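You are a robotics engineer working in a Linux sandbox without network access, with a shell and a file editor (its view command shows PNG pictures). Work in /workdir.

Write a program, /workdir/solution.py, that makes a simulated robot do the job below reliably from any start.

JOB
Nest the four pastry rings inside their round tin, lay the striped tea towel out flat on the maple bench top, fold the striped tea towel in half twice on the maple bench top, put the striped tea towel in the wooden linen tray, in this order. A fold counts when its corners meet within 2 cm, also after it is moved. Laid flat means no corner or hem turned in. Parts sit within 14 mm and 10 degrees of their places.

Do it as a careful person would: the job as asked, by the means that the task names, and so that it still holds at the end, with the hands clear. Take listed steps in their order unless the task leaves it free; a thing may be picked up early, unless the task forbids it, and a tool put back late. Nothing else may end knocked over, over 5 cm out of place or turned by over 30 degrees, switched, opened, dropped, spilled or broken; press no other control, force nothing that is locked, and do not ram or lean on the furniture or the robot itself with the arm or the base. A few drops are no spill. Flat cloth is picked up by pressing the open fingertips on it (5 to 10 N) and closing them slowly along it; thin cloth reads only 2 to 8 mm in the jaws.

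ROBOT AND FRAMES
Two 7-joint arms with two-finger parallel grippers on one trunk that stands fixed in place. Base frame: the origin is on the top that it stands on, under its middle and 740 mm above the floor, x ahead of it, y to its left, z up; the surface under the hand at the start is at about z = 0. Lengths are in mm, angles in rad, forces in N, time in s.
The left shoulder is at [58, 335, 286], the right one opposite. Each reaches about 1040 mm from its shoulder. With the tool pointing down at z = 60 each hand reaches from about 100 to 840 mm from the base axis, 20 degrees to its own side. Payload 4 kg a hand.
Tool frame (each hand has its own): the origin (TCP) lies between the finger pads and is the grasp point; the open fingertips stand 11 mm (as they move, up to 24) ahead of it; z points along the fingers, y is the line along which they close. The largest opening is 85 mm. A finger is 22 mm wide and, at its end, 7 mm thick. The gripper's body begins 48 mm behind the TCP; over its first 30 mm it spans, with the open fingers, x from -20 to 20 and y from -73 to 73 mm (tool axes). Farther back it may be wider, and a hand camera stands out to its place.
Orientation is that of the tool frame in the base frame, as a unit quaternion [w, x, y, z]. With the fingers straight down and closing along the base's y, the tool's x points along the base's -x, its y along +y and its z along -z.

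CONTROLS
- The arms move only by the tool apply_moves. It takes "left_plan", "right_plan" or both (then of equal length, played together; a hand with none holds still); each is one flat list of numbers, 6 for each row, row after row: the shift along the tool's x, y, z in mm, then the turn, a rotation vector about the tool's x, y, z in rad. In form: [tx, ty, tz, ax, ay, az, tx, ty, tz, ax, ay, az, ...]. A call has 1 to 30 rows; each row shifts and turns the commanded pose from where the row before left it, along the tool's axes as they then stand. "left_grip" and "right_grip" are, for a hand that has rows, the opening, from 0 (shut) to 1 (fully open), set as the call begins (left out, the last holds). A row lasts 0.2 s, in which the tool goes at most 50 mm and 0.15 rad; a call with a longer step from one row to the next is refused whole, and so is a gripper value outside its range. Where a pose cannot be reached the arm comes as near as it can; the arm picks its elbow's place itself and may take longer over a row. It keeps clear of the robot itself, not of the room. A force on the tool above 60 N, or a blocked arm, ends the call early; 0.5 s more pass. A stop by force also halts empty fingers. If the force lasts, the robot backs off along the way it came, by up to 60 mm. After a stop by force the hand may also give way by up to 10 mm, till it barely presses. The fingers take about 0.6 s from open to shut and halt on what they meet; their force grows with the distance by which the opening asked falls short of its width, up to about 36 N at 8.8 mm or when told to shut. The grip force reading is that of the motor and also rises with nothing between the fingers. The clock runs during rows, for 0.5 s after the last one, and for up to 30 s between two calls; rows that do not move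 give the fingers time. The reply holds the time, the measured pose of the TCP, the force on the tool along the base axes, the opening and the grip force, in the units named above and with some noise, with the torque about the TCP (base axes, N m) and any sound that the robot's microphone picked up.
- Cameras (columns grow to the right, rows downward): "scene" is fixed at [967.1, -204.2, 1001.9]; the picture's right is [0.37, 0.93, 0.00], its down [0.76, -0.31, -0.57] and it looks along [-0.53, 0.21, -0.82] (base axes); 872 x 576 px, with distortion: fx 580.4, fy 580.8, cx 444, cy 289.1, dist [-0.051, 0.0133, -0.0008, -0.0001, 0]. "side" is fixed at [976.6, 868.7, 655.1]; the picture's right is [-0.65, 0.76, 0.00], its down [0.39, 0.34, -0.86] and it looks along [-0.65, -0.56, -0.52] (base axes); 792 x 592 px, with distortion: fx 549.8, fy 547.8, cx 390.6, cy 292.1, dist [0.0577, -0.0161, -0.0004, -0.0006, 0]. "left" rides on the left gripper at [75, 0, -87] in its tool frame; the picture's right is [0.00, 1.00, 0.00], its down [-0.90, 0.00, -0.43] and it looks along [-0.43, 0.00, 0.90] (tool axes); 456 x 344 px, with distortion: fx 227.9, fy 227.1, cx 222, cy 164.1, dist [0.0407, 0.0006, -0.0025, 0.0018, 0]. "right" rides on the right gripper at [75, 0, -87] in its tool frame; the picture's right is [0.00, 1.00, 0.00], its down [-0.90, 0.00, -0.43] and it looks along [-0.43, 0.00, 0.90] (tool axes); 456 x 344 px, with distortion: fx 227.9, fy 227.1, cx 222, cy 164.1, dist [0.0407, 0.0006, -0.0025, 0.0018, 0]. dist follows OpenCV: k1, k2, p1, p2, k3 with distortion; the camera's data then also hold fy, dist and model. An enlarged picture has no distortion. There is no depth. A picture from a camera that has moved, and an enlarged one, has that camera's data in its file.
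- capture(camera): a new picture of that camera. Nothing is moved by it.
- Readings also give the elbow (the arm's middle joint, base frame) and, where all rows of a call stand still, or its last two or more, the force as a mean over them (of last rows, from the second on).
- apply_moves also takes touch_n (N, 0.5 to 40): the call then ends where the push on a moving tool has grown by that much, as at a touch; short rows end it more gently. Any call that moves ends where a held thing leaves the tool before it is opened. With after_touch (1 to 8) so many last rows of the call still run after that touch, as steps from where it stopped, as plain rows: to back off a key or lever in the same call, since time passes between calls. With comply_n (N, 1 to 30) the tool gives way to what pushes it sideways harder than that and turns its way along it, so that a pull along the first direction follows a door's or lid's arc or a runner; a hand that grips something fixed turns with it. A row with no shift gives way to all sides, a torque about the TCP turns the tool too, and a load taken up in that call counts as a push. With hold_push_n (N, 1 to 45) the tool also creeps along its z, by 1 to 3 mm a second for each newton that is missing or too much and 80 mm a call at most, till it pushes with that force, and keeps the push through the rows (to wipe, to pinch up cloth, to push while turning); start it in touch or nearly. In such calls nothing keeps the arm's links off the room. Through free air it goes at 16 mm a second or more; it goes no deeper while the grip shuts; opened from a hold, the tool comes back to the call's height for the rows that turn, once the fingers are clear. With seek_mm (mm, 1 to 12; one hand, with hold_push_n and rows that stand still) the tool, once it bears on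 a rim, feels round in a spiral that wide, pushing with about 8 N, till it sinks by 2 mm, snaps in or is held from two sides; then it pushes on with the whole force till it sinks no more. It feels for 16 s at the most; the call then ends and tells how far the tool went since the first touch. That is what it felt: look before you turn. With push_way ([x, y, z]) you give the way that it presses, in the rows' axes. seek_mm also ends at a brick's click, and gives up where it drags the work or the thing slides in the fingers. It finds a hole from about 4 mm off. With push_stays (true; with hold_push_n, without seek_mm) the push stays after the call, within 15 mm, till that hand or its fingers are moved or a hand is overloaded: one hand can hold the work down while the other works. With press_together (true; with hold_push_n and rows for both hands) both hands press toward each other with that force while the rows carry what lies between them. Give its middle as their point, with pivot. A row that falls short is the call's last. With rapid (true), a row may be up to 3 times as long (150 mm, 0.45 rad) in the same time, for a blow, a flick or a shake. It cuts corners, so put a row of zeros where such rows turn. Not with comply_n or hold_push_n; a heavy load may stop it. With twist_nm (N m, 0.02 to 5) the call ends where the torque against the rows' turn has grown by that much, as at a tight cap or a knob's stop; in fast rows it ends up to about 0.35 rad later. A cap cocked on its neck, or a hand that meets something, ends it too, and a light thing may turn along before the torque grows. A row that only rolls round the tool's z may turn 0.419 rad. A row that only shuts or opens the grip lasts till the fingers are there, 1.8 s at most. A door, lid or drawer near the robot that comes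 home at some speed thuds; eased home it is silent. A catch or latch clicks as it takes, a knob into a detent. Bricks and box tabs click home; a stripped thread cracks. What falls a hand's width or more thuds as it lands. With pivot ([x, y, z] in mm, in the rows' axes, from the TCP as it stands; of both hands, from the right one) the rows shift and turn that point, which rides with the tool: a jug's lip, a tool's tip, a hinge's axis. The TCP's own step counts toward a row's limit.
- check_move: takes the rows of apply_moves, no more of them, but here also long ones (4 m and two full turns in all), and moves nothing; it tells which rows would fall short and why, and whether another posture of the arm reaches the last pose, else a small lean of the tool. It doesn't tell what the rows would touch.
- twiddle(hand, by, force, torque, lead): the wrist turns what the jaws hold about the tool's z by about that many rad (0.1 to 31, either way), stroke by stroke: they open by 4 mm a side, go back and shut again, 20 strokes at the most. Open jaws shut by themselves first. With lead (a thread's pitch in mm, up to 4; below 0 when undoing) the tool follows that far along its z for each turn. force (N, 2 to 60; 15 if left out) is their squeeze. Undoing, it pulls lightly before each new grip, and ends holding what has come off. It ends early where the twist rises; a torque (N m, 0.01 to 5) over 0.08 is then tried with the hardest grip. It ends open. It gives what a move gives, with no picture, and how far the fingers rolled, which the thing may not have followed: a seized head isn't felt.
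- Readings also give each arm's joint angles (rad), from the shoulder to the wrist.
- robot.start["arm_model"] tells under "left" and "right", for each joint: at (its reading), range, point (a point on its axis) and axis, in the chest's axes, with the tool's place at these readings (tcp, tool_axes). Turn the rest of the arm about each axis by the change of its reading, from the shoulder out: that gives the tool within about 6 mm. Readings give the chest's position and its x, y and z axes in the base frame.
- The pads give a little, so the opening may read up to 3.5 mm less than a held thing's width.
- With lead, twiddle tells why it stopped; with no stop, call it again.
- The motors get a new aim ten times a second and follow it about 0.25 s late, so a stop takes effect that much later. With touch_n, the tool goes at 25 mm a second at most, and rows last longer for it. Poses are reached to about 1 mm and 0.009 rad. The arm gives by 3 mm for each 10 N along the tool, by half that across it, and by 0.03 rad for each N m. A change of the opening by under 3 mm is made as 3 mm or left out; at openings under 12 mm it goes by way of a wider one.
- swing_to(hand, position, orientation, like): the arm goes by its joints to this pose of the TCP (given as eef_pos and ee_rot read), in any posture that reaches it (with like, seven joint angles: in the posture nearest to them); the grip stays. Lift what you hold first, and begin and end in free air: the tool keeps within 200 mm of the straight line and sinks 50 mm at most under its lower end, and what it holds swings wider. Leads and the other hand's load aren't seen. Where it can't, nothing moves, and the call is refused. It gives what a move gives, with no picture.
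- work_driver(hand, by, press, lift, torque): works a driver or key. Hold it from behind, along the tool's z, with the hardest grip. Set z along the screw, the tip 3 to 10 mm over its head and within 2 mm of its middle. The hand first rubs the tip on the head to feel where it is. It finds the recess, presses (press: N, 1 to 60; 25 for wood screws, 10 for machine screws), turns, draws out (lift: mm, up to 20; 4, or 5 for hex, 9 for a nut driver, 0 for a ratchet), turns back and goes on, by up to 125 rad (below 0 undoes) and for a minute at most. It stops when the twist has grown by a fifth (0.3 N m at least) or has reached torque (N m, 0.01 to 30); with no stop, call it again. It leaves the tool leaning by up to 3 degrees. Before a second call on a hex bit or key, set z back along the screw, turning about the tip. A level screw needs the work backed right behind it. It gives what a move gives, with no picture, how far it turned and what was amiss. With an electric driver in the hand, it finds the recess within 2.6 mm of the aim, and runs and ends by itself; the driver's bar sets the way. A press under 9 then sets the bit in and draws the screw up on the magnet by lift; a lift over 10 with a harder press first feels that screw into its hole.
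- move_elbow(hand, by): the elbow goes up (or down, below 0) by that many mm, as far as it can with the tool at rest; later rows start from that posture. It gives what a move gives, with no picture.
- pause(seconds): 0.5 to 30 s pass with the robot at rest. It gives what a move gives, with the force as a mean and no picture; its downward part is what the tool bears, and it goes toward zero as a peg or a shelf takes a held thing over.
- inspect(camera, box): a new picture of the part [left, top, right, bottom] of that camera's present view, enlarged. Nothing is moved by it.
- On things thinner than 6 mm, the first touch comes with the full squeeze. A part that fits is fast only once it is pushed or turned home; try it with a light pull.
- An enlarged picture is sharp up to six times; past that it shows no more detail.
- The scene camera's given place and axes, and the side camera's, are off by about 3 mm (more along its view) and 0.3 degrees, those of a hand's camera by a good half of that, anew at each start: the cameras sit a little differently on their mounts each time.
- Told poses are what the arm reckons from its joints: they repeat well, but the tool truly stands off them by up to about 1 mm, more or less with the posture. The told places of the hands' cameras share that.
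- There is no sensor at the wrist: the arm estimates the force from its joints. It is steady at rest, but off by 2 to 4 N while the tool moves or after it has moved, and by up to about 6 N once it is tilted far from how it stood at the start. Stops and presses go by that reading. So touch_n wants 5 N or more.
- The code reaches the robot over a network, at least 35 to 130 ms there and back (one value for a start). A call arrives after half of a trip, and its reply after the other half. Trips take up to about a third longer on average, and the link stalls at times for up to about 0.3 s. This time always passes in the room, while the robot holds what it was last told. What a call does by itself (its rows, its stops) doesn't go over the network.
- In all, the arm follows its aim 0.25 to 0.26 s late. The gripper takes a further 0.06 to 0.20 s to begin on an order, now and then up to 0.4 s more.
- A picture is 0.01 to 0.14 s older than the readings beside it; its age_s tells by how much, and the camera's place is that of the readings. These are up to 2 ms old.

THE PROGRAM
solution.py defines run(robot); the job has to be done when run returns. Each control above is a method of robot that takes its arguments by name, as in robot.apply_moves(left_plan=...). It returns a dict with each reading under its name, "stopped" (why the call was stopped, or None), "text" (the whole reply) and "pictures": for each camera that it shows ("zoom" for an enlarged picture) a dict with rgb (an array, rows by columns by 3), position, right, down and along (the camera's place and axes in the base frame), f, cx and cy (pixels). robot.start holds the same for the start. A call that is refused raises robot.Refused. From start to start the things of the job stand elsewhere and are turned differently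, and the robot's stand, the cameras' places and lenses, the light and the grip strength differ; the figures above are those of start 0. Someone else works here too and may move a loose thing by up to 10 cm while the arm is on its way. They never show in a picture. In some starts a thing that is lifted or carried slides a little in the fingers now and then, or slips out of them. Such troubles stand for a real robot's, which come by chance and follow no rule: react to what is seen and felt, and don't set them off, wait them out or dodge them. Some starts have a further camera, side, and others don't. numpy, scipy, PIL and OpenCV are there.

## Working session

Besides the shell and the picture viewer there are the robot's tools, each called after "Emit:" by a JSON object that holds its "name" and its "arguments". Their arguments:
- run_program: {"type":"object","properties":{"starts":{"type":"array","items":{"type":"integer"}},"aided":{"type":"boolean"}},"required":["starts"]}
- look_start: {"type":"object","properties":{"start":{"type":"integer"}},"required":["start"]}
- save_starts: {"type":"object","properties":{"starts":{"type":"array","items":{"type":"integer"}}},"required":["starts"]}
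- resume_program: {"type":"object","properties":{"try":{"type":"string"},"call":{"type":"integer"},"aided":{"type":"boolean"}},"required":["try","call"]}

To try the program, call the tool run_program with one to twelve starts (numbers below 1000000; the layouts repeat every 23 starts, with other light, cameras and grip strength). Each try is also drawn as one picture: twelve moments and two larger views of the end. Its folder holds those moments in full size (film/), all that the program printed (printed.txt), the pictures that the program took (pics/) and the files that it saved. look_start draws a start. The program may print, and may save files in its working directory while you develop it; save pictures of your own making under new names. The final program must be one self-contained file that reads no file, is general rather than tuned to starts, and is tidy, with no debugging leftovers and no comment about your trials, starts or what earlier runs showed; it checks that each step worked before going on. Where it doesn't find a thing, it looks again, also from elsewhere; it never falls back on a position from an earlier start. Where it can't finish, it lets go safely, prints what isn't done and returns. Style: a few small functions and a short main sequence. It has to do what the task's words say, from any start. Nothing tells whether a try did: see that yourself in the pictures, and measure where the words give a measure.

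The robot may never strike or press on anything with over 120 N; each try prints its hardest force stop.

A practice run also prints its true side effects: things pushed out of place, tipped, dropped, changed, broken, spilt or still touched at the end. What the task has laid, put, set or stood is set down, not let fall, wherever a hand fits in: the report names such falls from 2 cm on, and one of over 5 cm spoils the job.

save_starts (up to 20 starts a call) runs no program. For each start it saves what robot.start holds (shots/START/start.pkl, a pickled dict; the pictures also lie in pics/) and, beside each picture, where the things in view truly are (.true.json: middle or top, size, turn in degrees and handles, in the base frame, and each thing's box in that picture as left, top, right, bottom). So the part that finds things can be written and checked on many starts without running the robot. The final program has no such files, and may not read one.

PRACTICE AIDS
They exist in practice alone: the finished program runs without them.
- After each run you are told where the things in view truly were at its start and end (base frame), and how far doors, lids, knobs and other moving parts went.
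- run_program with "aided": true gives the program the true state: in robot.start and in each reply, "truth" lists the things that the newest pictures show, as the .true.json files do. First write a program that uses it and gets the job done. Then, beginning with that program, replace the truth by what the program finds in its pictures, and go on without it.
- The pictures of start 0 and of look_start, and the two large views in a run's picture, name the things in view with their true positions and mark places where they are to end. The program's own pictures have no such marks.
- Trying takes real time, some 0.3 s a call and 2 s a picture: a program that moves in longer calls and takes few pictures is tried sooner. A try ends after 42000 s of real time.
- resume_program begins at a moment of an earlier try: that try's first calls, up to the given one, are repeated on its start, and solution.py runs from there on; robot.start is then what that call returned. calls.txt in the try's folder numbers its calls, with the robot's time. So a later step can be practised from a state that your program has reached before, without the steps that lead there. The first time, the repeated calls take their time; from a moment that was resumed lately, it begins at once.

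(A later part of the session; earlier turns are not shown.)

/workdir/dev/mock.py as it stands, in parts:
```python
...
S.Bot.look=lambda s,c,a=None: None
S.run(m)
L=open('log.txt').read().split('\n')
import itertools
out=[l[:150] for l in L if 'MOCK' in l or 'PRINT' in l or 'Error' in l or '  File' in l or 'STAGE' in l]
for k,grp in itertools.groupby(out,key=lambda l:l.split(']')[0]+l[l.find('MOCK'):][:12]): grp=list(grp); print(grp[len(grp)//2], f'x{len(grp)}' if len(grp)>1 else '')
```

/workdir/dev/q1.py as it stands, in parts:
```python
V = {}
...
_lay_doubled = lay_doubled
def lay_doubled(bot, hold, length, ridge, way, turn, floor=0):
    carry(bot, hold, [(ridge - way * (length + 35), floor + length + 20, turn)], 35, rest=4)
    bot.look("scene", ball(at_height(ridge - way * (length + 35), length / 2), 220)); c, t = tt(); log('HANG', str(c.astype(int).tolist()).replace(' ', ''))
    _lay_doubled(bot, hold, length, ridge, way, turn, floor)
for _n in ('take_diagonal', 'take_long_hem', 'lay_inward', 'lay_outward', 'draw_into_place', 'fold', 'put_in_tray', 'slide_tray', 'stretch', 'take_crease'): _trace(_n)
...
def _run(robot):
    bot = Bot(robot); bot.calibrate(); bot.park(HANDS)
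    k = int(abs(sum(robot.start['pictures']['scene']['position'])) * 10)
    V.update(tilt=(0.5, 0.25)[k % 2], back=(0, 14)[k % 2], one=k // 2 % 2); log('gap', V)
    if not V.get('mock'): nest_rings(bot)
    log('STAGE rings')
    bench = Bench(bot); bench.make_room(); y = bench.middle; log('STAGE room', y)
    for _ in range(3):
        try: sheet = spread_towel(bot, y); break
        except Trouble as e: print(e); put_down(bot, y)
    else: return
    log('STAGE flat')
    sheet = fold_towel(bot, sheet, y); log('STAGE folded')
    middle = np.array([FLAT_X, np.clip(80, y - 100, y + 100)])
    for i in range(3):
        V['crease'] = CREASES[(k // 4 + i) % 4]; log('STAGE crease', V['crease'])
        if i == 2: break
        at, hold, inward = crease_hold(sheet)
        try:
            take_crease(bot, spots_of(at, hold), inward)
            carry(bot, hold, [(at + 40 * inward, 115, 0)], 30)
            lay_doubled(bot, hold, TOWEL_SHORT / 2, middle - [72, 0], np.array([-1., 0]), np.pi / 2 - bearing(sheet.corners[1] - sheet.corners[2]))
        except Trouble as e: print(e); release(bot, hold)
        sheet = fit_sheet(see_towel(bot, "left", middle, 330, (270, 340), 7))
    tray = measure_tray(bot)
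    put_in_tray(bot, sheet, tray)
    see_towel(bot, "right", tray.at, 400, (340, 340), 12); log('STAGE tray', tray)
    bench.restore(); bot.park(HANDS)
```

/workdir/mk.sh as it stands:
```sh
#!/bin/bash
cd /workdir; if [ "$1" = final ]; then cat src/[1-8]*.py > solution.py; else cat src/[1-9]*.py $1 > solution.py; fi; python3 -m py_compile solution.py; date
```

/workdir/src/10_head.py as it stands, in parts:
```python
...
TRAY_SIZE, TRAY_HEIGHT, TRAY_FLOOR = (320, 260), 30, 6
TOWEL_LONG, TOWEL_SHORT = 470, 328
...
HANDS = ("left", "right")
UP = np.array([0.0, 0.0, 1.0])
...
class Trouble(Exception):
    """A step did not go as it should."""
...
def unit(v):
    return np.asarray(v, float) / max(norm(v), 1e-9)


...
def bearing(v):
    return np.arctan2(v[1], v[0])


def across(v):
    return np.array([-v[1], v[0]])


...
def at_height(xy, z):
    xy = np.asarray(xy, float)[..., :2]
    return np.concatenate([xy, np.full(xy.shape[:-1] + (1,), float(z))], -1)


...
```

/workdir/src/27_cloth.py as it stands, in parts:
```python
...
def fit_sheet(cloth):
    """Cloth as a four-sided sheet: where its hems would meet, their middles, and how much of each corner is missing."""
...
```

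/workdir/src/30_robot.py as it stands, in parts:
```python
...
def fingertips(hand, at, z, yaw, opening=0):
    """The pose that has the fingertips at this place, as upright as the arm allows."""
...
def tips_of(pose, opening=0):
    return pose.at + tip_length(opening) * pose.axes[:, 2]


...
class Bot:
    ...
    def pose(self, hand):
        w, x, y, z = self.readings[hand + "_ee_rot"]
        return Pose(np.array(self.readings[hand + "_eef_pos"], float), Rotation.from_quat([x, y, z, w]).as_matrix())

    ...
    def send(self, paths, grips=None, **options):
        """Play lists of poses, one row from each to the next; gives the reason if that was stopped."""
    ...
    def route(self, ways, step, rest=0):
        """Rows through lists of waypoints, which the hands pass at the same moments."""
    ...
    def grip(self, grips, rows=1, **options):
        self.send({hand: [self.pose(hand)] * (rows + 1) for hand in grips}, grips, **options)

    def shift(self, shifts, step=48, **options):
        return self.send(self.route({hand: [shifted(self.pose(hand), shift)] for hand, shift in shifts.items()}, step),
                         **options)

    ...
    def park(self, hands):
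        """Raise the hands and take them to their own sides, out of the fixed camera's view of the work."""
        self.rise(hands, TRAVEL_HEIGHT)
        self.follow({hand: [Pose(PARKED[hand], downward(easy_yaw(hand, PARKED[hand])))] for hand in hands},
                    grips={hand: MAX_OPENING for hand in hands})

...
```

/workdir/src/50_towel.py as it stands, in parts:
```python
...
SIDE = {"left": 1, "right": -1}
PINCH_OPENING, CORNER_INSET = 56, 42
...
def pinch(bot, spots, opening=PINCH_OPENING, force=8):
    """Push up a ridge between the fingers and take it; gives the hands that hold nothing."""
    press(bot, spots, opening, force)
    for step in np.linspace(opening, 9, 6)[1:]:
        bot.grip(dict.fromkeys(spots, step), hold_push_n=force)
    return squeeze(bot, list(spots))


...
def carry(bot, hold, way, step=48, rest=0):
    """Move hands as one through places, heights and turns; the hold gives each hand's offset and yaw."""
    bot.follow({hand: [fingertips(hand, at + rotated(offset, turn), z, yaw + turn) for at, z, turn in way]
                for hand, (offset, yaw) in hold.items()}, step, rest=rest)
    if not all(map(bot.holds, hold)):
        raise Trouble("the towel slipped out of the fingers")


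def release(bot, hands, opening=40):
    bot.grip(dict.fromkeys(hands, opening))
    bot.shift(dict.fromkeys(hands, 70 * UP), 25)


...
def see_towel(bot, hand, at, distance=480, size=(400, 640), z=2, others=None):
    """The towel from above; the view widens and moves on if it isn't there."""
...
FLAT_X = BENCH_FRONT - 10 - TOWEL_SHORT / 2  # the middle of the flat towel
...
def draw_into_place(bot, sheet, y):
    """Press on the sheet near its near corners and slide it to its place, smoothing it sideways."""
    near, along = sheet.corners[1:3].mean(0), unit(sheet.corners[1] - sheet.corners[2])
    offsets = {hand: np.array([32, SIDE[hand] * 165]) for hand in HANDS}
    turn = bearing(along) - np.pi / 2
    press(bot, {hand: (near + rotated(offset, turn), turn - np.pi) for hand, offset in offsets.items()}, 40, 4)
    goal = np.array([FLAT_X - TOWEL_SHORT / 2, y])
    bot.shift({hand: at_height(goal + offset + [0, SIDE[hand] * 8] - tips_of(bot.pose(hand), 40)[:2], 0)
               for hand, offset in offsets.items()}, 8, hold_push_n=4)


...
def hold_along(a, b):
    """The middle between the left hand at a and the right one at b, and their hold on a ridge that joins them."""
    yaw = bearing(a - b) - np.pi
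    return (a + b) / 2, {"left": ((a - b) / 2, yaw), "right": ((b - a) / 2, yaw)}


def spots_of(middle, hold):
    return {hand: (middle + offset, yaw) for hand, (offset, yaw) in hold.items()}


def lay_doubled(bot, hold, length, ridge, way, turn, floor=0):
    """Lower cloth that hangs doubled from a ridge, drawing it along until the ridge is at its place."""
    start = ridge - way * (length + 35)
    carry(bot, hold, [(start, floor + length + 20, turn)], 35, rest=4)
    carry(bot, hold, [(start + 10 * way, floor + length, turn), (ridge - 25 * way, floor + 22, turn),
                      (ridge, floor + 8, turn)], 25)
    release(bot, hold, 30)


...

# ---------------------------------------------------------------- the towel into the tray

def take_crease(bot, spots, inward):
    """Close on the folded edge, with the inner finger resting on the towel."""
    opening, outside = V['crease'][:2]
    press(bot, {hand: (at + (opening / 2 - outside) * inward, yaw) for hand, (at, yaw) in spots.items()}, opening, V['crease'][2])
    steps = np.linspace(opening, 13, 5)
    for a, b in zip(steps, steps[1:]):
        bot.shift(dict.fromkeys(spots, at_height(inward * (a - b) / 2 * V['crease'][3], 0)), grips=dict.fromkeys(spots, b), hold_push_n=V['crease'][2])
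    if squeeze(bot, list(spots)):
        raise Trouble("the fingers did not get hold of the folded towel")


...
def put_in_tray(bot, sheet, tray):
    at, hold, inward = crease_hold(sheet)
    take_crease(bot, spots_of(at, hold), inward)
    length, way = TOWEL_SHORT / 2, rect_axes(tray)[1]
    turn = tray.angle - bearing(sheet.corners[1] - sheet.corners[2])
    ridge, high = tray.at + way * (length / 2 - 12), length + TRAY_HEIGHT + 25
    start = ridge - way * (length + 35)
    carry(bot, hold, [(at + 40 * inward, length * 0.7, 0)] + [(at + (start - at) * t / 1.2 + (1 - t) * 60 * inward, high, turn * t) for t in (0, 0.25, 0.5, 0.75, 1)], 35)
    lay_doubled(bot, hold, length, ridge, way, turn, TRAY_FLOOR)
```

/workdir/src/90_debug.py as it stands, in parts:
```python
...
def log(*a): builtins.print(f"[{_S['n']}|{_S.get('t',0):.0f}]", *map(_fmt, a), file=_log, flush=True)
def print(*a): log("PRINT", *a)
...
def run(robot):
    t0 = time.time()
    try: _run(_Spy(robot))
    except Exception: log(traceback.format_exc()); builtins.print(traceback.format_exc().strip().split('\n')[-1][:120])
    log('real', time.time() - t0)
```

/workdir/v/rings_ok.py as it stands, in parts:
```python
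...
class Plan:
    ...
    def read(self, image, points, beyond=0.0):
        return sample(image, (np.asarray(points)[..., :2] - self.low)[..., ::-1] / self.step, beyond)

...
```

```bash
cd /workdir && python3 - <<'E'
p='/workdir/src/50_towel.py'; s=open(p).read()
s=s.replace('''    bot.shift({hand: at_height(goal + offset + [0, SIDE[hand] * 8] - tips_of(bot.pose(hand), 40)[:2], 0)
               for hand, offset in offsets.items()}, 8, hold_push_n=4)
''','''    bot.send(bot.route({hand: [fingertips(hand, goal + offset + [0, SIDE[hand] * 8], tips_of(bot.pose(hand), 40)[2], -np.pi, 40)]
                        for hand, offset in offsets.items()}, 8), hold_push_n=4)
''')
a=s.index('def lay_doubled'); b=s.index('# ---------------------------------------------------------------- the towel into')
s=s[:a]+'''def lay_doubled(bot, hold, length, ridge, way, turn, floor=0, run_up=35):
    """Lower cloth that hangs doubled from a ridge, drawing it along until the ridge is at its place."""
    start = ridge - way * (length + run_up)
    carry(bot, hold, [(start, floor + length + 20, turn)], 35, rest=4)
    carry(bot, hold, [(start + 10 * way, floor + length, turn), (ridge - 25 * way, floor + 22, turn),
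                      (ridge, floor + 8, turn)], 25)
    release(bot, hold, 30)


def smooth_out(bot, hands):
    """Press a ridge flat again by opening the fingers on it."""
    bot.shift(dict.fromkeys(hands, -20 * UP))
    for opening in (10, 30, PINCH_OPENING):
        bot.grip(dict.fromkeys(hands, opening), 2, hold_push_n=4)


def fold(bot, sheet, first, insets, length, middle, way):
    """Pinch up the line between the middles of two hems, lift it and lay the hanging halves down one on the other."""
    for wider in (0, 8, 16):
        a, b = sheet.hems[first], sheet.hems[first - 2]
        at, hold = hold_along(a + insets[0] * unit(b - a), b + insets[1] * unit(a - b))
        if not pinch(bot, spots_of(at, hold), PINCH_OPENING + wider):
            turn = bearing(across(way) * np.sign(across(way) @ (a - b))) - bearing(a - b)
            carry(bot, hold, [(at, length * 0.7, 0)], 30)
            lay_doubled(bot, hold, length, middle + way * (length / 2 - 10), way, turn)
            return
        smooth_out(bot, HANDS)
        sheet = fit_sheet(see_towel(bot, "left", at))
    raise Trouble("the fingers did not get hold of the towel's middle")


def fold_towel(bot, sheet, y):
    """Fold the flat towel across its length, then across its width; gives it as it lies then."""
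    middle = np.array([FLAT_X, np.clip(80, y - 100, y + 100)])
    fold(bot, sheet, 3, (16, 16), TOWEL_LONG / 2, middle, np.array([0.0, 1.0]))
    sheet = fit_sheet(see_towel(bot, "left", middle, 480, (400, 340), 5))
    fold(bot, sheet, 0, (20, 18), TOWEL_SHORT / 2, middle, np.array([-1.0, 0.0]))
    return fit_sheet(see_towel(bot, "left", middle, 330, (270, 340), 7))


'''+s[b:]
s=s.replace('''    start = ridge - way * (length + 35)
    carry(bot, hold, [(at + 40 * inward''','''    start = ridge - way * (length + 12)
    carry(bot, hold, [(at + 40 * inward''').replace("lay_doubled(bot, hold, length, ridge, way, turn, TRAY_FLOOR)","lay_doubled(bot, hold, length, ridge, way, turn, TRAY_FLOOR, 12)")
s=s.replace("(start - at) * t / 1.2 +","(start - at) * t +")
s=s.replace('''    opening, outside = V['crease'][:2]
''','''    opening, outside = V['crease'][:2]
    if len(spots) == 1: bot.park(["left"])
''')
open(p,'w').write(s)
p='/workdir/dev/q1.py'; s=open(p).read()
s=s.replace('''def lay_doubled(bot, hold, length, ridge, way, turn, floor=0):
    carry(bot, hold, [(ridge - way * (length + 35), floor + length + 20, turn)], 35, rest=4)''','''def lay_doubled(bot, hold, length, ridge, way, turn, floor=0, run_up=35):
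    carry(bot, hold, [(ridge - way * (length + run_up), floor + length + 20, turn)], 35, rest=4)''').replace("_lay_doubled(bot, hold, length, ridge, way, turn, floor)","_lay_doubled(bot, hold, length, ridge, way, turn, floor, run_up)")
open(p,'w').write(s)
p='/workdir/dev/mock.py'; s=open(p).read()
s=s.replace("for k,grp in itertools.groupby(out,key=lambda l:l.split(']')[0]+l[l.find('MOCK'):][:12]): grp=list(grp); print(","for k,grp in itertools.groupby(out,key=lambda l:l[l.find('MOCK'):][:12] if 'MOCK' in l else l): grp=list(grp); print(").replace(" or 'STAGE' in l"," or 'STAGE tray' in l")
s=s.replace("S.run(m)","S.V['force']=eval(os.environ.get('V','{}')) if hasattr(S,'V') else None\nS.run(m)")
open(p,'w').write(s)
p='/workdir/dev/q1.py'; s=open(p).read()
s=s.replace("; log('gap', V)","; V.update(V.pop('force', {})); log('gap', V)")
open(p,'w').write(s)
E
./mk.sh dev/q1.py; for i in 0 1 3 6 9 16 17; do echo == $i; V="{'one':0}" python3 dev/mock.py $i | head -6; done;  V="{'one':1}" python3 dev/mock.py 17 | head -6
```

```text
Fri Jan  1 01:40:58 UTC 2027
== 0
[179|290] STAGE tray Rect([341.0, -309.0] 7.0 [320, 260]) 
== 1
[174|283] MOCK reach right P([219.0, -249.0, 99.0]) 227.83 -0.61 
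[179|293] STAGE tray Rect([312.0, -261.0] -8.0 [320, 260]) 
== 3
[174|278] MOCK close 114.94 P([431.0, -373.0, 51.0]) P([253.0, -337.0, 52.0]) x13
[177|283] MOCK reach left P([437.0, -350.0, 120.0]) 722.85 0.84 
[178|284] MOCK close 126.26 P([431.0, -305.0, 130.0]) P([262.0, -316.0, 128.0]) x2
[179|289] STAGE tray Rect([332.0, -402.0] -13.0 [320, 260]) 
== 6
[168|270] MOCK close 135.06 P([435.0, -314.0, 38.0]) P([251.0, -326.0, 38.0]) x8
[170|272] MOCK reach left P([435.0, -314.0, 120.0]) 722.06 1.10 
[170|272] MOCK close 135.06 P([435.0, -314.0, 120.0]) P([251.0, -326.0, 120.0]) 
[172|278] STAGE tray Rect([346.0, -391.0] 3.0 [320, 260]) 
== 9
[175|278] MOCK close 106.59 P([430.0, -373.0, 44.0]) P([253.0, -333.0, 45.0]) x16
[180|289] STAGE tray Rect([328.0, -412.0] -14.0 [320, 260]) 
== 16
[179|292] STAGE tray Rect([360.0, -272.0] 12.0 [320, 260]) 
== 17
[168|270] MOCK close 110.74 P([426.0, -342.0, 38.0]) P([244.0, -330.0, 38.0]) x12
[172|278] STAGE tray Rect([328.0, -408.0] -5.0 [320, 260]) 
[175|283] STAGE tray Rect([328.0, -408.0] -5.0 [320, 260]) 
```

Emit:
{"name": "run_program", "arguments": {"starts": [0,1,3,4,8,9,10,11,12,13,16,17]}}

```text
start 0: the program ran to its end; ended at 740 s after 418 calls; force stops 1, the hardest at 71 N; side effects: striped towel is still touched; picture: runs/019_start0/film.png
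truly, at the start (base frame, mm): shallow round tin middle [479.0, 573.0, 17.0], turned -174.0 degrees; red pastry ring middle [385.0, 536.0, 24.0], turned 173.0 degrees; yellow pastry ring middle [321.0, 442.0, 24.0], turned -51.0 degrees; green pastry ring middle [510.0, 436.0, 24.0], turned 55.0 degrees; blue pastry ring middle [417.0, 372.0, 21.0], turned 25.0 degrees; striped tea towel middle [318.0, 198.0, 26.0], its own corners [[311.0, 229.0, 1.0], [217.0, 121.0, 1.0], [327.0, 126.0, 35.0], [450.0, 309.0, 1.0]], 20% lying open; maple bench top top [182.0, 130.0, 0.0], turned 90.0 degrees; wooden linen tray top [341.0, -292.0, 6.0], turned 97.0 degrees; long drying board middle [372.0, 478.0, 5.0], turned 96.0 degrees; wooden linen tray middle [341.0, -292.0, 15.0], turned 97.0 degrees
truly, at the end (base frame, mm): shallow round tin middle [480.0, 573.0, 17.0], turned -174.0 degrees; red pastry ring middle [480.0, 573.0, 27.0], turned 171.0 degrees; yellow pastry ring middle [479.0, 573.0, 27.0], turned -44.0 degrees; green pastry ring middle [480.0, 573.0, 27.0], turned 71.0 degrees; blue pastry ring middle [479.0, 573.0, 27.0], turned -26.0 degrees; striped tea towel middle [401.0, -84.0, 158.0], its own corners [[560.0, -90.0, 47.0], [567.0, -91.0, 64.0], [241.0, -98.0, 35.0], [239.0, -71.0, 52.0]], 8% lying open; maple bench top top [182.0, 130.0, 0.0], turned 90.0 degrees; wooden linen tray top [340.0, -309.0, 6.0], turned 96.0 degrees; wooden linen tray middle [340.0, -309.0, 15.0], turned 96.0 degrees
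TypeError: 'NoneType' object is not subscriptable

start 1: the program ran to its end; ended at 423 s after 279 calls; force stops 0; side effects: linen tray was pushed out of place; striped towel is still touched; picture: runs/019_start1/film.png
truly, at the start (base frame, mm): shallow round tin middle [518.0, 488.0, 17.0], turned 147.0 degrees; red pastry ring middle [370.0, 529.0, 24.0], turned 11.0 degrees; yellow pastry ring middle [309.0, 411.0, 24.0], turned 172.0 degrees; green pastry ring middle [310.0, 553.0, 24.0], turned -88.0 degrees; blue pastry ring middle [399.0, 414.0, 24.0], turned -109.0 degrees; striped tea towel middle [364.0, 185.0, 26.0], its own corners [[383.0, 225.0, 1.0], [260.0, 119.0, 1.0], [357.0, 111.0, 21.0], [504.0, 287.0, 2.0]], 19% lying open; maple bench top top [182.0, 130.0, 0.0], turned 90.0 degrees; wooden linen tray top [284.0, -146.0, 6.0], turned 82.0 degrees; long drying board middle [401.0, 508.0, 5.0], turned 92.0 degrees; wooden linen tray middle [284.0, -146.0, 15.0], turned 82.0 degrees
truly, at the end (base frame, mm): shallow round tin middle [518.0, 488.0, 17.0], turned 147.0 degrees; red pastry ring middle [517.0, 487.0, 27.0], turned 32.0 degrees; yellow pastry ring middle [518.0, 487.0, 27.0], turned 171.0 degrees; green pastry ring middle [518.0, 487.0, 27.0], turned -111.0 degrees; blue pastry ring middle [517.0, 487.0, 27.0], turned -119.0 degrees; striped tea towel middle [494.0, 121.0, 11.0], its own corners [[521.0, -91.0, 13.0], [324.0, 225.0, 5.0], [434.0, 167.0, 46.0], [377.0, 46.0, 1.0]], 41% lying open; maple bench top top [182.0, 130.0, 0.0], turned 90.0 degrees; wooden linen tray top [304.0, -261.0, 6.0], turned 82.0 degrees; long drying board middle [401.0, 508.0, 5.0], turned 92.0 degrees; cream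 bakery box right back ear middle [315.0, 166.0, -308.0], turned to 0.0 degrees (shut 90.0, open 0.0); cream bakery box right side middle [315.0, 68.0, -308.0], turned to 0.0 degrees (shut 90.0, open 0.0); cream bakery box right lid wing middle [305.0, 262.0, -308.0], turned to 0.0 degrees (shut 90.0, open 0.0); wooden linen tray middle [304.0, -261.0, 15.0], turned 82.0 degrees; cream bakery box back wall middle [212.0, 167.0, -308.0], turned to -0.0 degrees (shut 90.0, open 0.0); cream bakery box right front ear middle [315.0, -32.0, -308.0], turned to -0.0 degrees (shut 90.0, open 0.0)
truly, parts that move: small pan clasp turns from 0 (shut) to 90 (open) degrees: 90 at the start, 90 to 90 on the way, 90 at the end; cream bakery box lid flap turns from 90 (shut) to 0 (open) degrees: 0 at the start, 0 to 0 on the way, 0 at the end; cream bakery box right lid wing turns from 90 (shut) to 0 (open) degrees: 0 at the start, 0 to 0 on the way, 0 at the end; cream bakery box lid turns from 90 (shut) to 0 (open) degrees: 0 at the start, 0 to 0 on the way, 0 at the end; cream bakery box left lid wing turns from 90 (shut) to 0 (open) degrees: 0 at the start, 0 to 0 on the way, 0 at the end; cream bakery box right back ear turns from 90 (shut) to 0 (open) degrees: 0 at the start, 0 to 0 on the way, 0 at the end; cream bakery box right front ear turns from 90 (shut) to 0 (open) degrees: -0 at the start, -0 to -0 on the way, -0 at the end; cream bakery box right side turns from 90 (shut) to 0 (open) degrees: 0 at the start, 0 to 0 on the way, 0 at the end
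<run_path>.Trouble: the left hand did not get to its goal

start 3: the program ran to its end; ended at 221 s after 166 calls; force stops 0; side effects: striped towel is still touched; picture: runs/019_start3/film.png
truly, at the start (base frame, mm): shallow round tin middle [533.0, 329.0, 17.0], turned 106.0 degrees; red pastry ring middle [485.0, 396.0, 24.0], turned -169.0 degrees; yellow pastry ring middle [331.0, 336.0, 24.0], turned -83.0 degrees; green pastry ring middle [509.0, 477.0, 24.0], turned 119.0 degrees; blue pastry ring middle [433.0, 296.0, 22.0], turned -126.0 degrees; striped tea towel middle [380.0, 98.0, 22.0], its own corners [[372.0, 127.0, 1.0], [280.0, 16.0, 1.0], [387.0, 29.0, 32.0], [499.0, 230.0, 2.0]], 21% lying open; maple bench top top [182.0, 30.0, 0.0], turned 90.0 degrees; wooden linen tray top [332.0, -360.0, 6.0], turned 77.0 degrees; long drying board middle [419.0, 397.0, 5.0], turned 97.0 degrees
truly, at the end (base frame, mm): shallow round tin middle [533.0, 329.0, 17.0], turned 106.0 degrees; red pastry ring middle [533.0, 328.0, 27.0], turned -102.0 degrees; yellow pastry ring middle [532.0, 329.0, 27.0], turned -84.0 degrees; green pastry ring middle [534.0, 330.0, 27.0], turned 100.0 degrees; blue pastry ring middle [533.0, 328.0, 27.0], turned 150.0 degrees; striped tea towel middle [499.0, -32.0, 15.0], its own corners [[457.0, 2.0, 1.0], [501.0, -155.0, 1.0], [542.0, -159.0, 1.0], [423.0, 51.0, 46.0]], 29% lying open; maple bench top top [182.0, 30.0, 0.0], turned 90.0 degrees; wooden linen tray top [328.0, -408.0, 6.0], turned 76.0 degrees; long drying board middle [419.0, 397.0, 5.0], turned 97.0 degrees; cream bakery box right back ear middle [315.0, 66.0, -308.0], turned to 0.0 degrees (shut 90.0, open 0.0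); cream bakery box right side middle [315.0, -32.0, -308.0], turned to 0.0 degrees (shut 90.0, open 0.0); cream bakery box right lid wing middle [305.0, 162.0, -308.0], turned to 0.0 degrees (shut 90.0, open 0.0); cream bakery box right front ear middle [315.0, -132.0, -308.0], turned to -0.0 degrees (shut 90.0, open 0.0); cream bakery box back wall middle [212.0, 67.0, -308.0], turned to -0.0 degrees (shut 90.0, open 0.0)
truly, parts that move: small pan clasp turns from 0 (shut) to 90 (open) degrees: 90 at the start, 90 to 90 on the way, 90 at the end; cream bakery box lid flap turns from 90 (shut) to 0 (open) degrees: 0 at the start, 0 to 0 on the way, 0 at the end; cream bakery box right lid wing turns from 90 (shut) to 0 (open) degrees: 0 at the start, 0 to 0 on the way, 0 at the end; cream bakery box lid turns from 90 (shut) to 0 (open) degrees: 0 at the start, 0 to 0 on the way, 0 at the end; cream bakery box right back ear turns from 90 (shut) to 0 (open) degrees: 0 at the start, 0 to 0 on the way, 0 at the end; cream bakery box right front ear turns from 90 (shut) to 0 (open) degrees: -0 at the start, -0 to -0 on the way, -0 at the end; cream bakery box inner wall turns from 90 (shut) to 0 (open) degrees: 0 at the start, 0 to 0 on the way, 0 at the end; cream bakery box wall top turns from 90 (shut) to 0 (open) degrees: -0 at the start, -0 to -0 on the way, -0 at the end
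<run_path>.Trouble: the left hand did not get to its goal

start 4: the program ran to its end; ended at 149 s after 129 calls; force stops 0; side effects: none; picture: runs/019_start4/film.png
truly, at the start (base frame, mm): shallow round tin middle [491.0, 571.0, 17.0], turned -113.0 degrees; red pastry ring middle [337.0, 591.0, 24.0], turned 91.0 degrees; yellow pastry ring middle [435.0, 313.0, 14.0], turned -169.0 degrees; green pastry ring middle [285.0, 456.0, 24.0], turned 48.0 degrees; blue pastry ring middle [372.0, 468.0, 24.0], turned -177.0 degrees; striped tea towel middle [410.0, 94.0, 22.0], its own corners [[411.0, 135.0, 1.0], [314.0, 7.0, 1.0], [442.0, 38.0, 35.0], [549.0, 206.0, 2.0]], 20% lying open; maple bench top top [182.0, 130.0, 0.0], turned 90.0 degrees; wooden linen tray top [347.0, -270.0, 6.0], turned 105.0 degrees; long drying board middle [402.0, 500.0, 5.0], turned 90.0 degrees; wooden linen tray middle [347.0, -270.0, 15.0], turned 105.0 degrees
truly, at the end (base frame, mm): shallow round tin middle [491.0, 571.0, 17.0], turned -113.0 degrees; red pastry ring middle [492.0, 571.0, 27.0], turned 77.0 degrees; yellow pastry ring middle [492.0, 571.0, 27.0], turned -138.0 degrees; green pastry ring middle [285.0, 456.0, 24.0], turned 48.0 degrees; blue pastry ring middle [372.0, 468.0, 24.0], turned -177.0 degrees; striped tea towel middle [410.0, 94.0, 22.0], its own corners [[411.0, 135.0, 1.0], [314.0, 7.0, 1.0], [442.0, 38.0, 35.0], [549.0, 206.0, 2.0]], 20% lying open; maple bench top top [182.0, 130.0, 0.0], turned 90.0 degrees; wooden linen tray top [347.0, -270.0, 6.0], turned 105.0 degrees; long drying board middle [402.0, 500.0, 5.0], turned 90.0 degrees; wooden linen tray middle [347.0, -270.0, 15.0], turned 105.0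 degrees
<run_path>.Trouble: the rings would not all go into the tin

start 8: the program ran to its end; ended at 643 s after 399 calls; force stops 1, the hardest at 103 N; side effects: striped towel is still touched; picture: runs/019_start8/film.png
truly, at the start (base frame, mm): shallow round tin middle [485.0, 473.0, 17.0], turned 69.0 degrees; red pastry ring middle [501.0, 308.0, 24.0], turned -30.0 degrees; yellow pastry ring middle [375.0, 402.0, 24.0], turned 131.0 degrees; green pastry ring middle [385.0, 486.0, 24.0], turned -119.0 degrees; blue pastry ring middle [388.0, 255.0, 14.0], turned -47.0 degrees; striped tea towel middle [367.0, -15.0, 21.0], its own corners [[367.0, 25.0, 1.0], [285.0, -114.0, 1.0], [394.0, -82.0, 23.0], [488.0, 111.0, 2.0]], 20% lying open; maple bench top top [182.0, 30.0, 0.0], turned 90.0 degrees; wooden linen tray top [335.0, -351.0, 6.0], turned 80.0 degrees; long drying board middle [402.0, 400.0, 5.0], turned 90.0 degrees
truly, at the end (base frame, mm): shallow round tin middle [484.0, 470.0, 17.0], turned 68.0 degrees; red pastry ring middle [485.0, 468.0, 27.0], turned -9.0 degrees; yellow pastry ring middle [483.0, 469.0, 27.0], turned 51.0 degrees; green pastry ring middle [484.0, 469.0, 27.0], turned -128.0 degrees; blue pastry ring middle [485.0, 469.0, 27.0], turned -69.0 degrees; striped tea towel middle [414.0, 88.0, 43.0], its own corners [[408.0, 77.0, 52.0], [404.0, 86.0, 1.0], [395.0, 81.0, 1.0], [356.0, 109.0, 86.0]], 13% lying open; maple bench top top [182.0, 30.0, 0.0], turned 90.0 degrees; wooden linen tray top [336.0, -373.0, 6.0], turned 80.0 degrees; long drying board middle [400.0, 397.0, 5.0], turned 89.0 degrees; wooden linen tray middle [336.0, -373.0, 15.0], turned 80.0 degrees
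truly, parts that move: cream bakery box right lid wing turns from 90 (shut) to 0 (open) degrees: 0 at the start, 0 to 0 on the way, 0 at the end; cream bakery box lid flap turns from 90 (shut) to 0 (open) degrees: 0 at the start, 0 to 0 on the way, 0 at the end; cream bakery box lid turns from 90 (shut) to 0 (open) degrees: 0 at the start, 0 to 0 on the way, 0 at the end; cream bakery box right back ear turns from 90 (shut) to 0 (open) degrees: 0 at the start, 0 to 0 on the way, 0 at the end; cream bakery box back wall turns from 90 (shut) to 0 (open) degrees: -0 at the start, -0 to -0 on the way, -0 at the end; cream bakery box right front ear turns from 90 (shut) to 0 (open) degrees: -0 at the start, -0 to -0 on the way, -0 at the end; cream bakery box inner wall turns from 90 (shut) to 0 (open) degrees: 0 at the start, 0 to 0 on the way, 0 at the end; cream bakery box front wall turns from 90 (shut) to 0 (open) degrees: -0 at the start, -0 to -0 on the way, -0 at the end
<run_path>.Trouble: stopped in row 12 (left hand): the force on the tool passed its limit at 103 N (the readings are fro

start 9: the program ran to its end; ended at 246 s after 182 calls; force stops 0; side effects: striped towel is still touched; picture: runs/019_start9/film.png
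truly, at the start (base frame, mm): shallow round tin middle [503.0, 492.0, 17.0], turned 26.0 degrees; red pastry ring middle [524.0, 357.0, 24.0], turned -87.0 degrees; yellow pastry ring middle [398.0, 257.0, 14.0], turned -42.0 degrees; green pastry ring middle [308.0, 472.0, 24.0], turned -19.0 degrees; blue pastry ring middle [450.0, 366.0, 24.0], turned 142.0 degrees; striped tea towel middle [406.0, 64.0, 21.0], its own corners [[397.0, 95.0, 1.0], [304.0, -20.0, 1.0], [418.0, -6.0, 26.0], [551.0, 177.0, 2.0]], 21% lying open; maple bench top top [182.0, 30.0, 0.0], turned 90.0 degrees; wooden linen tray top [328.0, -384.0, 6.0], turned 76.0 degrees; long drying board middle [398.0, 395.0, 5.0], turned 100.0 degrees
truly, at the end (base frame, mm): shallow round tin middle [503.0, 492.0, 17.0], turned 26.0 degrees; red pastry ring middle [502.0, 492.0, 27.0], turned -70.0 degrees; yellow pastry ring middle [503.0, 492.0, 27.0], turned -2.0 degrees; green pastry ring middle [502.0, 492.0, 27.0], turned -29.0 degrees; blue pastry ring middle [503.0, 492.0, 27.0], turned 157.0 degrees; striped tea towel middle [405.0, 26.0, 10.0], its own corners [[560.0, 264.0, 5.0], [547.0, -166.0, 1.0], [277.0, -171.0, 1.0], [396.0, 36.0, 40.0]], 62% lying open; maple bench top top [182.0, 30.0, 0.0], turned 90.0 degrees; wooden linen tray top [326.0, -414.0, 6.0], turned 76.0 degrees; wooden linen tray middle [326.0, -414.0, 15.0], turned 76.0 degrees; long drying board middle [399.0, 395.0, 5.0], turned 100.0 degrees; cream bakery box right front ear middle [315.0, -132.0, -308.0], turned to -0.0 degrees (shut 90.0, open 0.0); cream bakery box right side middle [315.0, -32.0, -308.0], turned to 0.0 degrees (shut 90.0, open 0.0); cream bakery box right back ear middle [315.0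, 66.0, -308.0], turned to 0.0 degrees (shut 90.0, open 0.0); cream bakery box right lid wing middle [305.0, 162.0, -308.0], turned to 0.0 degrees (shut 90.0, open 0.0)
truly, parts that move: cream bakery box right lid wing turns from 90 (shut) to 0 (open) degrees: 0 at the start, 0 to 0 on the way, 0 at the end; cream bakery box right back ear turns from 90 (shut) to 0 (open) degrees: 0 at the start, 0 to 0 on the way, 0 at the end; cream bakery box right front ear turns from 90 (shut) to 0 (open) degrees: -0 at the start, -0 to -0 on the way, -0 at the end; cream bakery box right side turns from 90 (shut) to 0 (open) degrees: 0 at the start, 0 to 0 on the way, 0 at the end
<run_path>.Trouble: the left hand did not get to its goal

start 10: the program ran to its end; ended at 381 s after 269 calls; force stops 0; side effects: striped towel is still touched; picture: runs/019_start10/film.png
truly, at the start (base frame, mm): shallow round tin middle [496.0, 541.0, 17.0], turned 28.0 degrees; red pastry ring middle [509.0, 426.0, 24.0], turned 160.0 degrees; yellow pastry ring middle [389.0, 324.0, 14.0], turned 114.0 degrees; green pastry ring middle [333.0, 537.0, 24.0], turned -87.0 degrees; blue pastry ring middle [423.0, 445.0, 24.0], turned -87.0 degrees; striped tea towel middle [359.0, 122.0, 20.0], its own corners [[356.0, 164.0, 1.0], [270.0, 27.0, 1.0], [376.0, 66.0, 19.0], [479.0, 259.0, 1.0]], 19% lying open; wooden linen tray top [364.0, -282.0, 6.0], turned 96.0 degrees; long drying board middle [425.0, 493.0, 5.0], turned 93.0 degrees
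truly, at the end (base frame, mm): shallow round tin middle [496.0, 541.0, 17.0], turned 28.0 degrees; red pastry ring middle [496.0, 540.0, 27.0], turned 132.0 degrees; yellow pastry ring middle [496.0, 540.0, 27.0], turned 148.0 degrees; green pastry ring middle [496.0, 541.0, 27.0], turned -99.0 degrees; blue pastry ring middle [496.0, 540.0, 27.0], turned -79.0 degrees; striped tea towel middle [413.0, 138.0, 207.0], its own corners [[427.0, 315.0, 274.0], [433.0, -45.0, 308.0], [374.0, -62.0, 43.0], [438.0, 362.0, 133.0]], 23% lying open; maple bench top top [182.0, 130.0, 0.0], turned 90.0 degrees; wooden linen tray top [364.0, -282.0, 6.0], turned 96.0 degrees; long drying board middle [425.0, 493.0, 5.0], turned 93.0 degrees; wooden linen tray middle [364.0, -282.0, 15.0], turned 96.0 degrees
truly, parts that move: small pan clasp turns from 0 (shut) to 90 (open) degrees: 90 at the start, 90 to 90 on the way, 90 at the end; cream bakery box right lid wing turns from 90 (shut) to 0 (open) degrees: 0 at the start, 0 to 0 on the way, 0 at the end; cream bakery box right back ear turns from 90 (shut) to 0 (open) degrees: 0 at the start, 0 to 0 on the way, 0 at the end; cream bakery box lid flap turns from 90 (shut) to 0 (open) degrees: 0 at the start, 0 to 0 on the way, 0 at the end; cream bakery box lid turns from 90 (shut) to 0 (open) degrees: 0 at the start, 0 to 0 on the way, 0 at the end; cream bakery box back wall turns from 90 (shut) to 0 (open) degrees: -0 at the start, -0 to -0 on the way, -0 at the end; cream bakery box right side turns from 90 (shut) to 0 (open) degrees: 0 at the start, 0 to 0 on the way, 0 at the end; cream bakery box right front ear turns from 90 (shut) to 0 (open) degrees: -0 at the start, -0 to -0 on the way, -0 at the end
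<run_path>.Trouble: the left hand did not get to its goal

start 11: the program ran to its end; ended at 218 s after 213 calls; force stops 0; side effects: none; picture: runs/019_start11/film.png
truly, at the start (base frame, mm): shallow round tin middle [510.0, 376.0, 17.0], turned -44.0 degrees; red pastry ring middle [448.0, 524.0, 15.0], turned 176.0 degrees; yellow pastry ring middle [351.0, 255.0, 14.0], turned -152.0 degrees; green pastry ring middle [312.0, 448.0, 24.0], turned -90.0 degrees; blue pastry ring middle [451.0, 211.0, 14.0], turned -89.0 degrees; striped tea towel middle [380.0, -18.0, 21.0], its own corners [[374.0, 23.0, 5.0], [291.0, -113.0, 1.0], [405.0, -75.0, 18.0], [507.0, 107.0, 2.0]], 19% lying open; maple bench top top [182.0, 30.0, 0.0], turned 90.0 degrees; wooden linen tray top [331.0, -372.0, 6.0], turned 79.0 degrees; long drying board middle [402.0, 400.0, 5.0], turned 90.0 degrees
truly, at the end (base frame, mm): shallow round tin middle [510.0, 376.0, 17.0], turned -44.0 degrees; red pastry ring middle [448.0, 524.0, 15.0], turned 176.0 degrees; yellow pastry ring middle [351.0, 255.0, 14.0], turned -152.0 degrees; green pastry ring middle [312.0, 448.0, 24.0], turned -90.0 degrees; blue pastry ring middle [451.0, 211.0, 14.0], turned -89.0 degrees; striped tea towel middle [380.0, -18.0, 21.0], its own corners [[374.0, 23.0, 5.0], [291.0, -113.0, 1.0], [405.0, -75.0, 18.0], [507.0, 107.0, 2.0]], 19% lying open; maple bench top top [182.0, 30.0, 0.0], turned 90.0 degrees; wooden linen tray top [331.0, -372.0, 6.0], turned 79.0 degrees; long drying board middle [402.0, 400.0, 5.0], turned 90.0 degrees; wooden linen tray middle [331.0, -372.0, 15.0], turned 79.0 degrees
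<run_path>.Trouble: the rings would not all go into the tin

start 12: the program ran to its end; ended at 204 s after 159 calls; force stops 0; side effects: striped towel is still touched; picture: runs/019_start12/film.png
truly, at the start (base frame, mm): shallow round tin middle [507.0, 499.0, 17.0], turned 167.0 degrees; red pastry ring middle [395.0, 593.0, 24.0], turned -105.0 degrees; yellow pastry ring middle [402.0, 321.0, 14.0], turned 134.0 degrees; green pastry ring middle [335.0, 591.0, 24.0], turned -87.0 degrees; blue pastry ring middle [368.0, 463.0, 24.0], turned -122.0 degrees; striped tea towel middle [374.0, 87.0, 19.0], its own corners [[369.0, 123.0, 1.0], [308.0, -17.0, 1.0], [396.0, 31.0, 22.0], [478.0, 233.0, 2.0]], 20% lying open; maple bench top top [182.0, 130.0, 0.0], turned 90.0 degrees; wooden linen tray top [331.0, -299.0, 6.0], turned 89.0 degrees; long drying board middle [402.0, 500.0, 5.0], turned 90.0 degrees; wooden linen tray middle [331.0, -299.0, 15.0], turned 89.0 degrees
truly, at the end (base frame, mm): shallow round tin middle [507.0, 499.0, 17.0], turned 167.0 degrees; red pastry ring middle [506.0, 499.0, 27.0], turned -100.0 degrees; yellow pastry ring middle [507.0, 500.0, 27.0], turned 156.0 degrees; green pastry ring middle [506.0, 500.0, 27.0], turned -110.0 degrees; blue pastry ring middle [506.0, 500.0, 27.0], turned -125.0 degrees; striped tea towel middle [490.0, 108.0, 17.0], its own corners [[340.0, 274.0, 1.0], [557.0, -68.0, 2.0], [401.0, 62.0, 1.0], [425.0, 149.0, 46.0]], 35% lying open; maple bench top top [182.0, 130.0, 0.0], turned 90.0 degrees; wooden linen tray top [331.0, -299.0, 6.0], turned 89.0 degrees; long drying board middle [402.0, 500.0, 5.0], turned 90.0 degrees; cream bakery box right back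 ear middle [315.0, 166.0, -308.0], turned to 0.0 degrees (shut 90.0, open 0.0); cream bakery box right side middle [315.0, 68.0, -308.0], turned to 0.0 degrees (shut 90.0, open 0.0); cream bakery box right lid wing middle [305.0, 262.0, -308.0], turned to 0.0 degrees (shut 90.0, open 0.0); cream bakery box right front ear middle [315.0, -32.0, -308.0], turned to -0.0 degrees (shut 90.0, open 0.0); cream bakery box back wall middle [212.0, 167.0, -308.0], turned to -0.0 degrees (shut 90.0, open 0.0); wooden linen tray middle [331.0, -299.0, 15.0], turned 89.0 degrees
truly, parts that move: small pan clasp turns from 0 (shut) to 90 (open) degrees: 90 at the start, 90 to 90 on the way, 90 at the end; cream bakery box right lid wing turns from 90 (shut) to 0 (open) degrees: 0 at the start, 0 to 0 on the way, 0 at the end; cream bakery box right back ear turns from 90 (shut) to 0 (open) degrees: 0 at the start, 0 to 0 on the way, 0 at the end; cream bakery box lid flap turns from 90 (shut) to 0 (open) degrees: 0 at the start, 0 to 0 on the way, 0 at the end; cream bakery box lid turns from 90 (shut) to 0 (open) degrees: 0 at the start, 0 to 0 on the way, 0 at the end; cream bakery box back wall turns from 90 (shut) to 0 (open) degrees: -0 at the start, -0 to -0 on the way, -0 at the end; cream bakery box right side turns from 90 (shut) to 0 (open) degrees: 0 at the start, 0 to 0 on the way, 0 at the end; cream bakery box right front ear turns from 90 (shut) to 0 (open) degrees: -0 at the start, -0 to -0 on the way, -0 at the end
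<run_path>.Trouble: the left hand did not get to its goal

start 13: the program ran to its end; ended at 268 s after 190 calls; force stops 0; side effects: striped towel is still touched; picture: runs/019_start13/film.png
truly, at the start (base frame, mm): shallow round tin middle [514.0, 484.0, 17.0], turned 54.0 degrees; red pastry ring middle [296.0, 480.0, 24.0], turned 123.0 degrees; yellow pastry ring middle [404.0, 349.0, 14.0], turned 87.0 degrees; green pastry ring middle [327.0, 559.0, 24.0], turned -43.0 degrees; blue pastry ring middle [398.0, 455.0, 24.0], turned -89.0 degrees; striped tea towel middle [370.0, 170.0, 20.0], its own corners [[366.0, 205.0, 1.0], [277.0, 84.0, 1.0], [393.0, 112.0, 22.0], [502.0, 294.0, 1.0]], 20% lying open; maple bench top top [182.0, 130.0, 0.0], turned 90.0 degrees; wooden linen tray top [374.0, -285.0, 6.0], turned 83.0 degrees; long drying board middle [403.0, 503.0, 5.0], turned 91.0 degrees
truly, at the end (base frame, mm): shallow round tin middle [514.0, 484.0, 17.0], turned 54.0 degrees; red pastry ring middle [513.0, 484.0, 27.0], turned 109.0 degrees; yellow pastry ring middle [514.0, 483.0, 27.0], turned 147.0 degrees; green pastry ring middle [514.0, 483.0, 27.0], turned -64.0 degrees; blue pastry ring middle [514.0, 484.0, 27.0], turned -98.0 degrees; striped tea towel middle [410.0, 143.0, 174.0], its own corners [[419.0, 316.0, 317.0], [434.0, -46.0, 286.0], [370.0, -79.0, 28.0], [402.0, 373.0, 57.0]], 21% lying open; maple bench top top [182.0, 130.0, 0.0], turned 90.0 degrees; wooden linen tray top [374.0, -285.0, 6.0], turned 83.0 degrees; wooden linen tray middle [374.0, -285.0, 15.0], turned 83.0 degrees; long drying board middle [403.0, 503.0, 5.0], turned 91.0 degrees
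<run_path>.Trouble: the left hand did not get to its goal

start 16: the program ran to its end; ended at 226 s after 184 calls; force stops 0; side effects: linen tray was pushed out of place; striped towel is still touched; picture: runs/019_start16/film.png
truly, at the start (base frame, mm): shallow round tin middle [441.0, 631.0, 17.0], turned -177.0 degrees; red pastry ring middle [464.0, 482.0, 24.0], turned 76.0 degrees; yellow pastry ring middle [342.0, 415.0, 20.0], turned 106.0 degrees; green pastry ring middle [294.0, 567.0, 24.0], turned -79.0 degrees; blue pastry ring middle [395.0, 489.0, 24.0], turned -79.0 degrees; striped tea towel middle [323.0, 188.0, 23.0], its own corners [[332.0, 223.0, 1.0], [259.0, 82.0, 2.0], [349.0, 130.0, 31.0], [436.0, 328.0, 2.0]], 20% lying open; maple bench top top [182.0, 180.0, 0.0], turned 90.0 degrees; wooden linen tray top [360.0, -210.0, 6.0], turned 102.0 degrees; long drying board middle [391.0, 537.0, 5.0], turned 101.0 degrees; wooden linen tray middle [360.0, -210.0, 15.0], turned 102.0 degrees
truly, at the end (base frame, mm): shallow round tin middle [441.0, 631.0, 17.0], turned -177.0 degrees; red pastry ring middle [440.0, 632.0, 27.0], turned 109.0 degrees; yellow pastry ring middle [441.0, 632.0, 27.0], turned 164.0 degrees; green pastry ring middle [440.0, 632.0, 27.0], turned -86.0 degrees; blue pastry ring middle [441.0, 632.0, 27.0], turned -63.0 degrees; striped tea towel middle [475.0, 123.0, 18.0], its own corners [[327.0, 300.0, 1.0], [495.0, -57.0, 1.0], [469.0, 35.0, 1.0], [423.0, 183.0, 50.0]], 33% lying open; maple bench top top [182.0, 180.0, 0.0], turned 90.0 degrees; wooden linen tray top [363.0, -275.0, 6.0], turned 102.0 degrees; long drying board middle [391.0, 537.0, 5.0], turned 101.0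 degrees; cream bakery box right side middle [315.0, 118.0, -308.0], turned to 0.0 degrees (shut 90.0, open 0.0); cream bakery box right back ear middle [315.0, 216.0, -308.0], turned to 0.0 degrees (shut 90.0, open 0.0); cream bakery box right front ear middle [315.0, 18.0, -308.0], turned to -0.0 degrees (shut 90.0, open 0.0); cream bakery box right lid wing middle [305.0, 312.0, -308.0], turned to 0.0 degrees (shut 90.0, open 0.0); cream bakery box middle [212.0, 118.0, -308.0], turned 0.0 degrees; wooden linen tray middle [363.0, -275.0, 15.0], turned 102.0 degrees; cream bakery box back wall middle [212.0, 217.0, -308.0], turned to -0.0 degrees (shut 90.0, open 0.0)
truly, parts that move: small pan clasp turns from 0 (shut) to 90 (open) degrees: 90 at the start, 90 to 90 on the way, 90 at the end; cream bakery box right lid wing turns from 90 (shut) to 0 (open) degrees: 0 at the start, 0 to 0 on the way, 0 at the end; cream bakery box lid flap turns from 90 (shut) to 0 (open) degrees: 0 at the start, 0 to 0 on the way, 0 at the end; cream bakery box lid turns from 90 (shut) to 0 (open) degrees: 0 at the start, 0 to 0 on the way, 0 at the end; cream bakery box right back ear turns from 90 (shut) to 0 (open) degrees: 0 at the start, 0 to 0 on the way, 0 at the end; cream bakery box back wall turns from 90 (shut) to 0 (open) degrees: -0 at the start, -0 to -0 on the way, -0 at the end; cream bakery box left lid wing turns from 90 (shut) to 0 (open) degrees: 0 at the start, 0 to 0 on the way, 0 at the end; cream bakery box right front ear turns from 90 (shut) to 0 (open) degrees: -0 at the start, -0 to -0 on the way, -0 at the end
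<run_path>.Trouble: the left hand did not get to its goal

start 17: the program ran to its end; ended at 496 s after 317 calls; force stops 0; side effects: striped towel is still touched; picture: runs/019_start17/film.png
truly, at the start (base frame, mm): shallow round tin middle [527.0, 342.0, 16.0], turned 88.0 degrees; red pastry ring middle [485.0, 476.0, 24.0], turned -34.0 degrees; yellow pastry ring middle [322.0, 215.0, 14.0], turned 177.0 degrees; green pastry ring middle [323.0, 453.0, 24.0], turned -75.0 degrees; blue pastry ring middle [406.0, 318.0, 24.0], turned 106.0 degrees; striped tea towel middle [352.0, 15.0, 20.0], its own corners [[363.0, 50.0, 1.0], [254.0, -54.0, 1.0], [362.0, -36.0, 34.0], [492.0, 111.0, 1.0]], 20% lying open; maple bench top top [182.0, 30.0, 0.0], turned 90.0 degrees; wooden linen tray top [328.0, -408.0, 6.0], turned 85.0 degrees; long drying board middle [388.0, 405.0, 5.0], turned 88.0 degrees
truly, at the end (base frame, mm): shallow round tin middle [493.0, 342.0, 17.0], turned 88.0 degrees; red pastry ring middle [492.0, 341.0, 27.0], turned -52.0 degrees; yellow pastry ring middle [493.0, 342.0, 27.0], turned -122.0 degrees; green pastry ring middle [492.0, 341.0, 27.0], turned -99.0 degrees; blue pastry ring middle [493.0, 341.0, 27.0], turned 102.0 degrees; striped tea towel middle [482.0, 0.0, 11.0], its own corners [[553.0, -247.0, 1.0], [354.0, 99.0, 1.0], [424.0, 42.0, 32.0], [345.0, -67.0, 1.0]], 42% lying open; maple bench top top [182.0, 30.0, 0.0], turned 90.0 degrees; wooden linen tray top [328.0, -408.0, 6.0], turned 85.0 degrees; long drying board middle [388.0, 405.0, 5.0], turned 88.0 degrees; cream bakery box right back ear middle [315.0, 66.0, -308.0], turned to 0.0 degrees (shut 90.0, open 0.0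); cream bakery box right side middle [315.0, -32.0, -308.0], turned to 0.0 degrees (shut 90.0, open 0.0); cream bakery box right lid wing middle [305.0, 162.0, -308.0], turned to 0.0 degrees (shut 90.0, open 0.0); cream bakery box right front ear middle [315.0, -132.0, -308.0], turned to -0.0 degrees (shut 90.0, open 0.0); cream bakery box back wall middle [212.0, 67.0, -308.0], turned to -0.0 degrees (shut 90.0, open 0.0); cream bakery box middle [212.0, -32.0, -308.0], turned 0.0 degrees
truly, parts that move: cream bakery box right lid wing turns from 90 (shut) to 0 (open) degrees: 0 at the start, 0 to 0 on the way, 0 at the end; cream bakery box lid flap turns from 90 (shut) to 0 (open) degrees: 0 at the start, 0 to 0 on the way, 0 at the end; cream bakery box lid turns from 90 (shut) to 0 (open) degrees: 0 at the start, 0 to 0 on the way, 0 at the end; cream bakery box right back ear turns from 90 (shut) to 0 (open) degrees: 0 at the start, 0 to 0 on the way, 0 at the end; cream bakery box back wall turns from 90 (shut) to 0 (open) degrees: -0 at the start, -0 to -0 on the way, -0 at the end; cream bakery box right side turns from 90 (shut) to 0 (open) degrees: 0 at the start, 0 to 0 on the way, 0 at the end; cream bakery box right front ear turns from 90 (shut) to 0 (open) degrees: -0 at the start, -0 to -0 on the way, -0 at the end; cream bakery box front wall turns from 90 (shut) to 0 (open) degrees: -0 at the start, -0 to -0 on the way, -0 at the end
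<run_path>.Trouble: the left hand did not get to its goal
```

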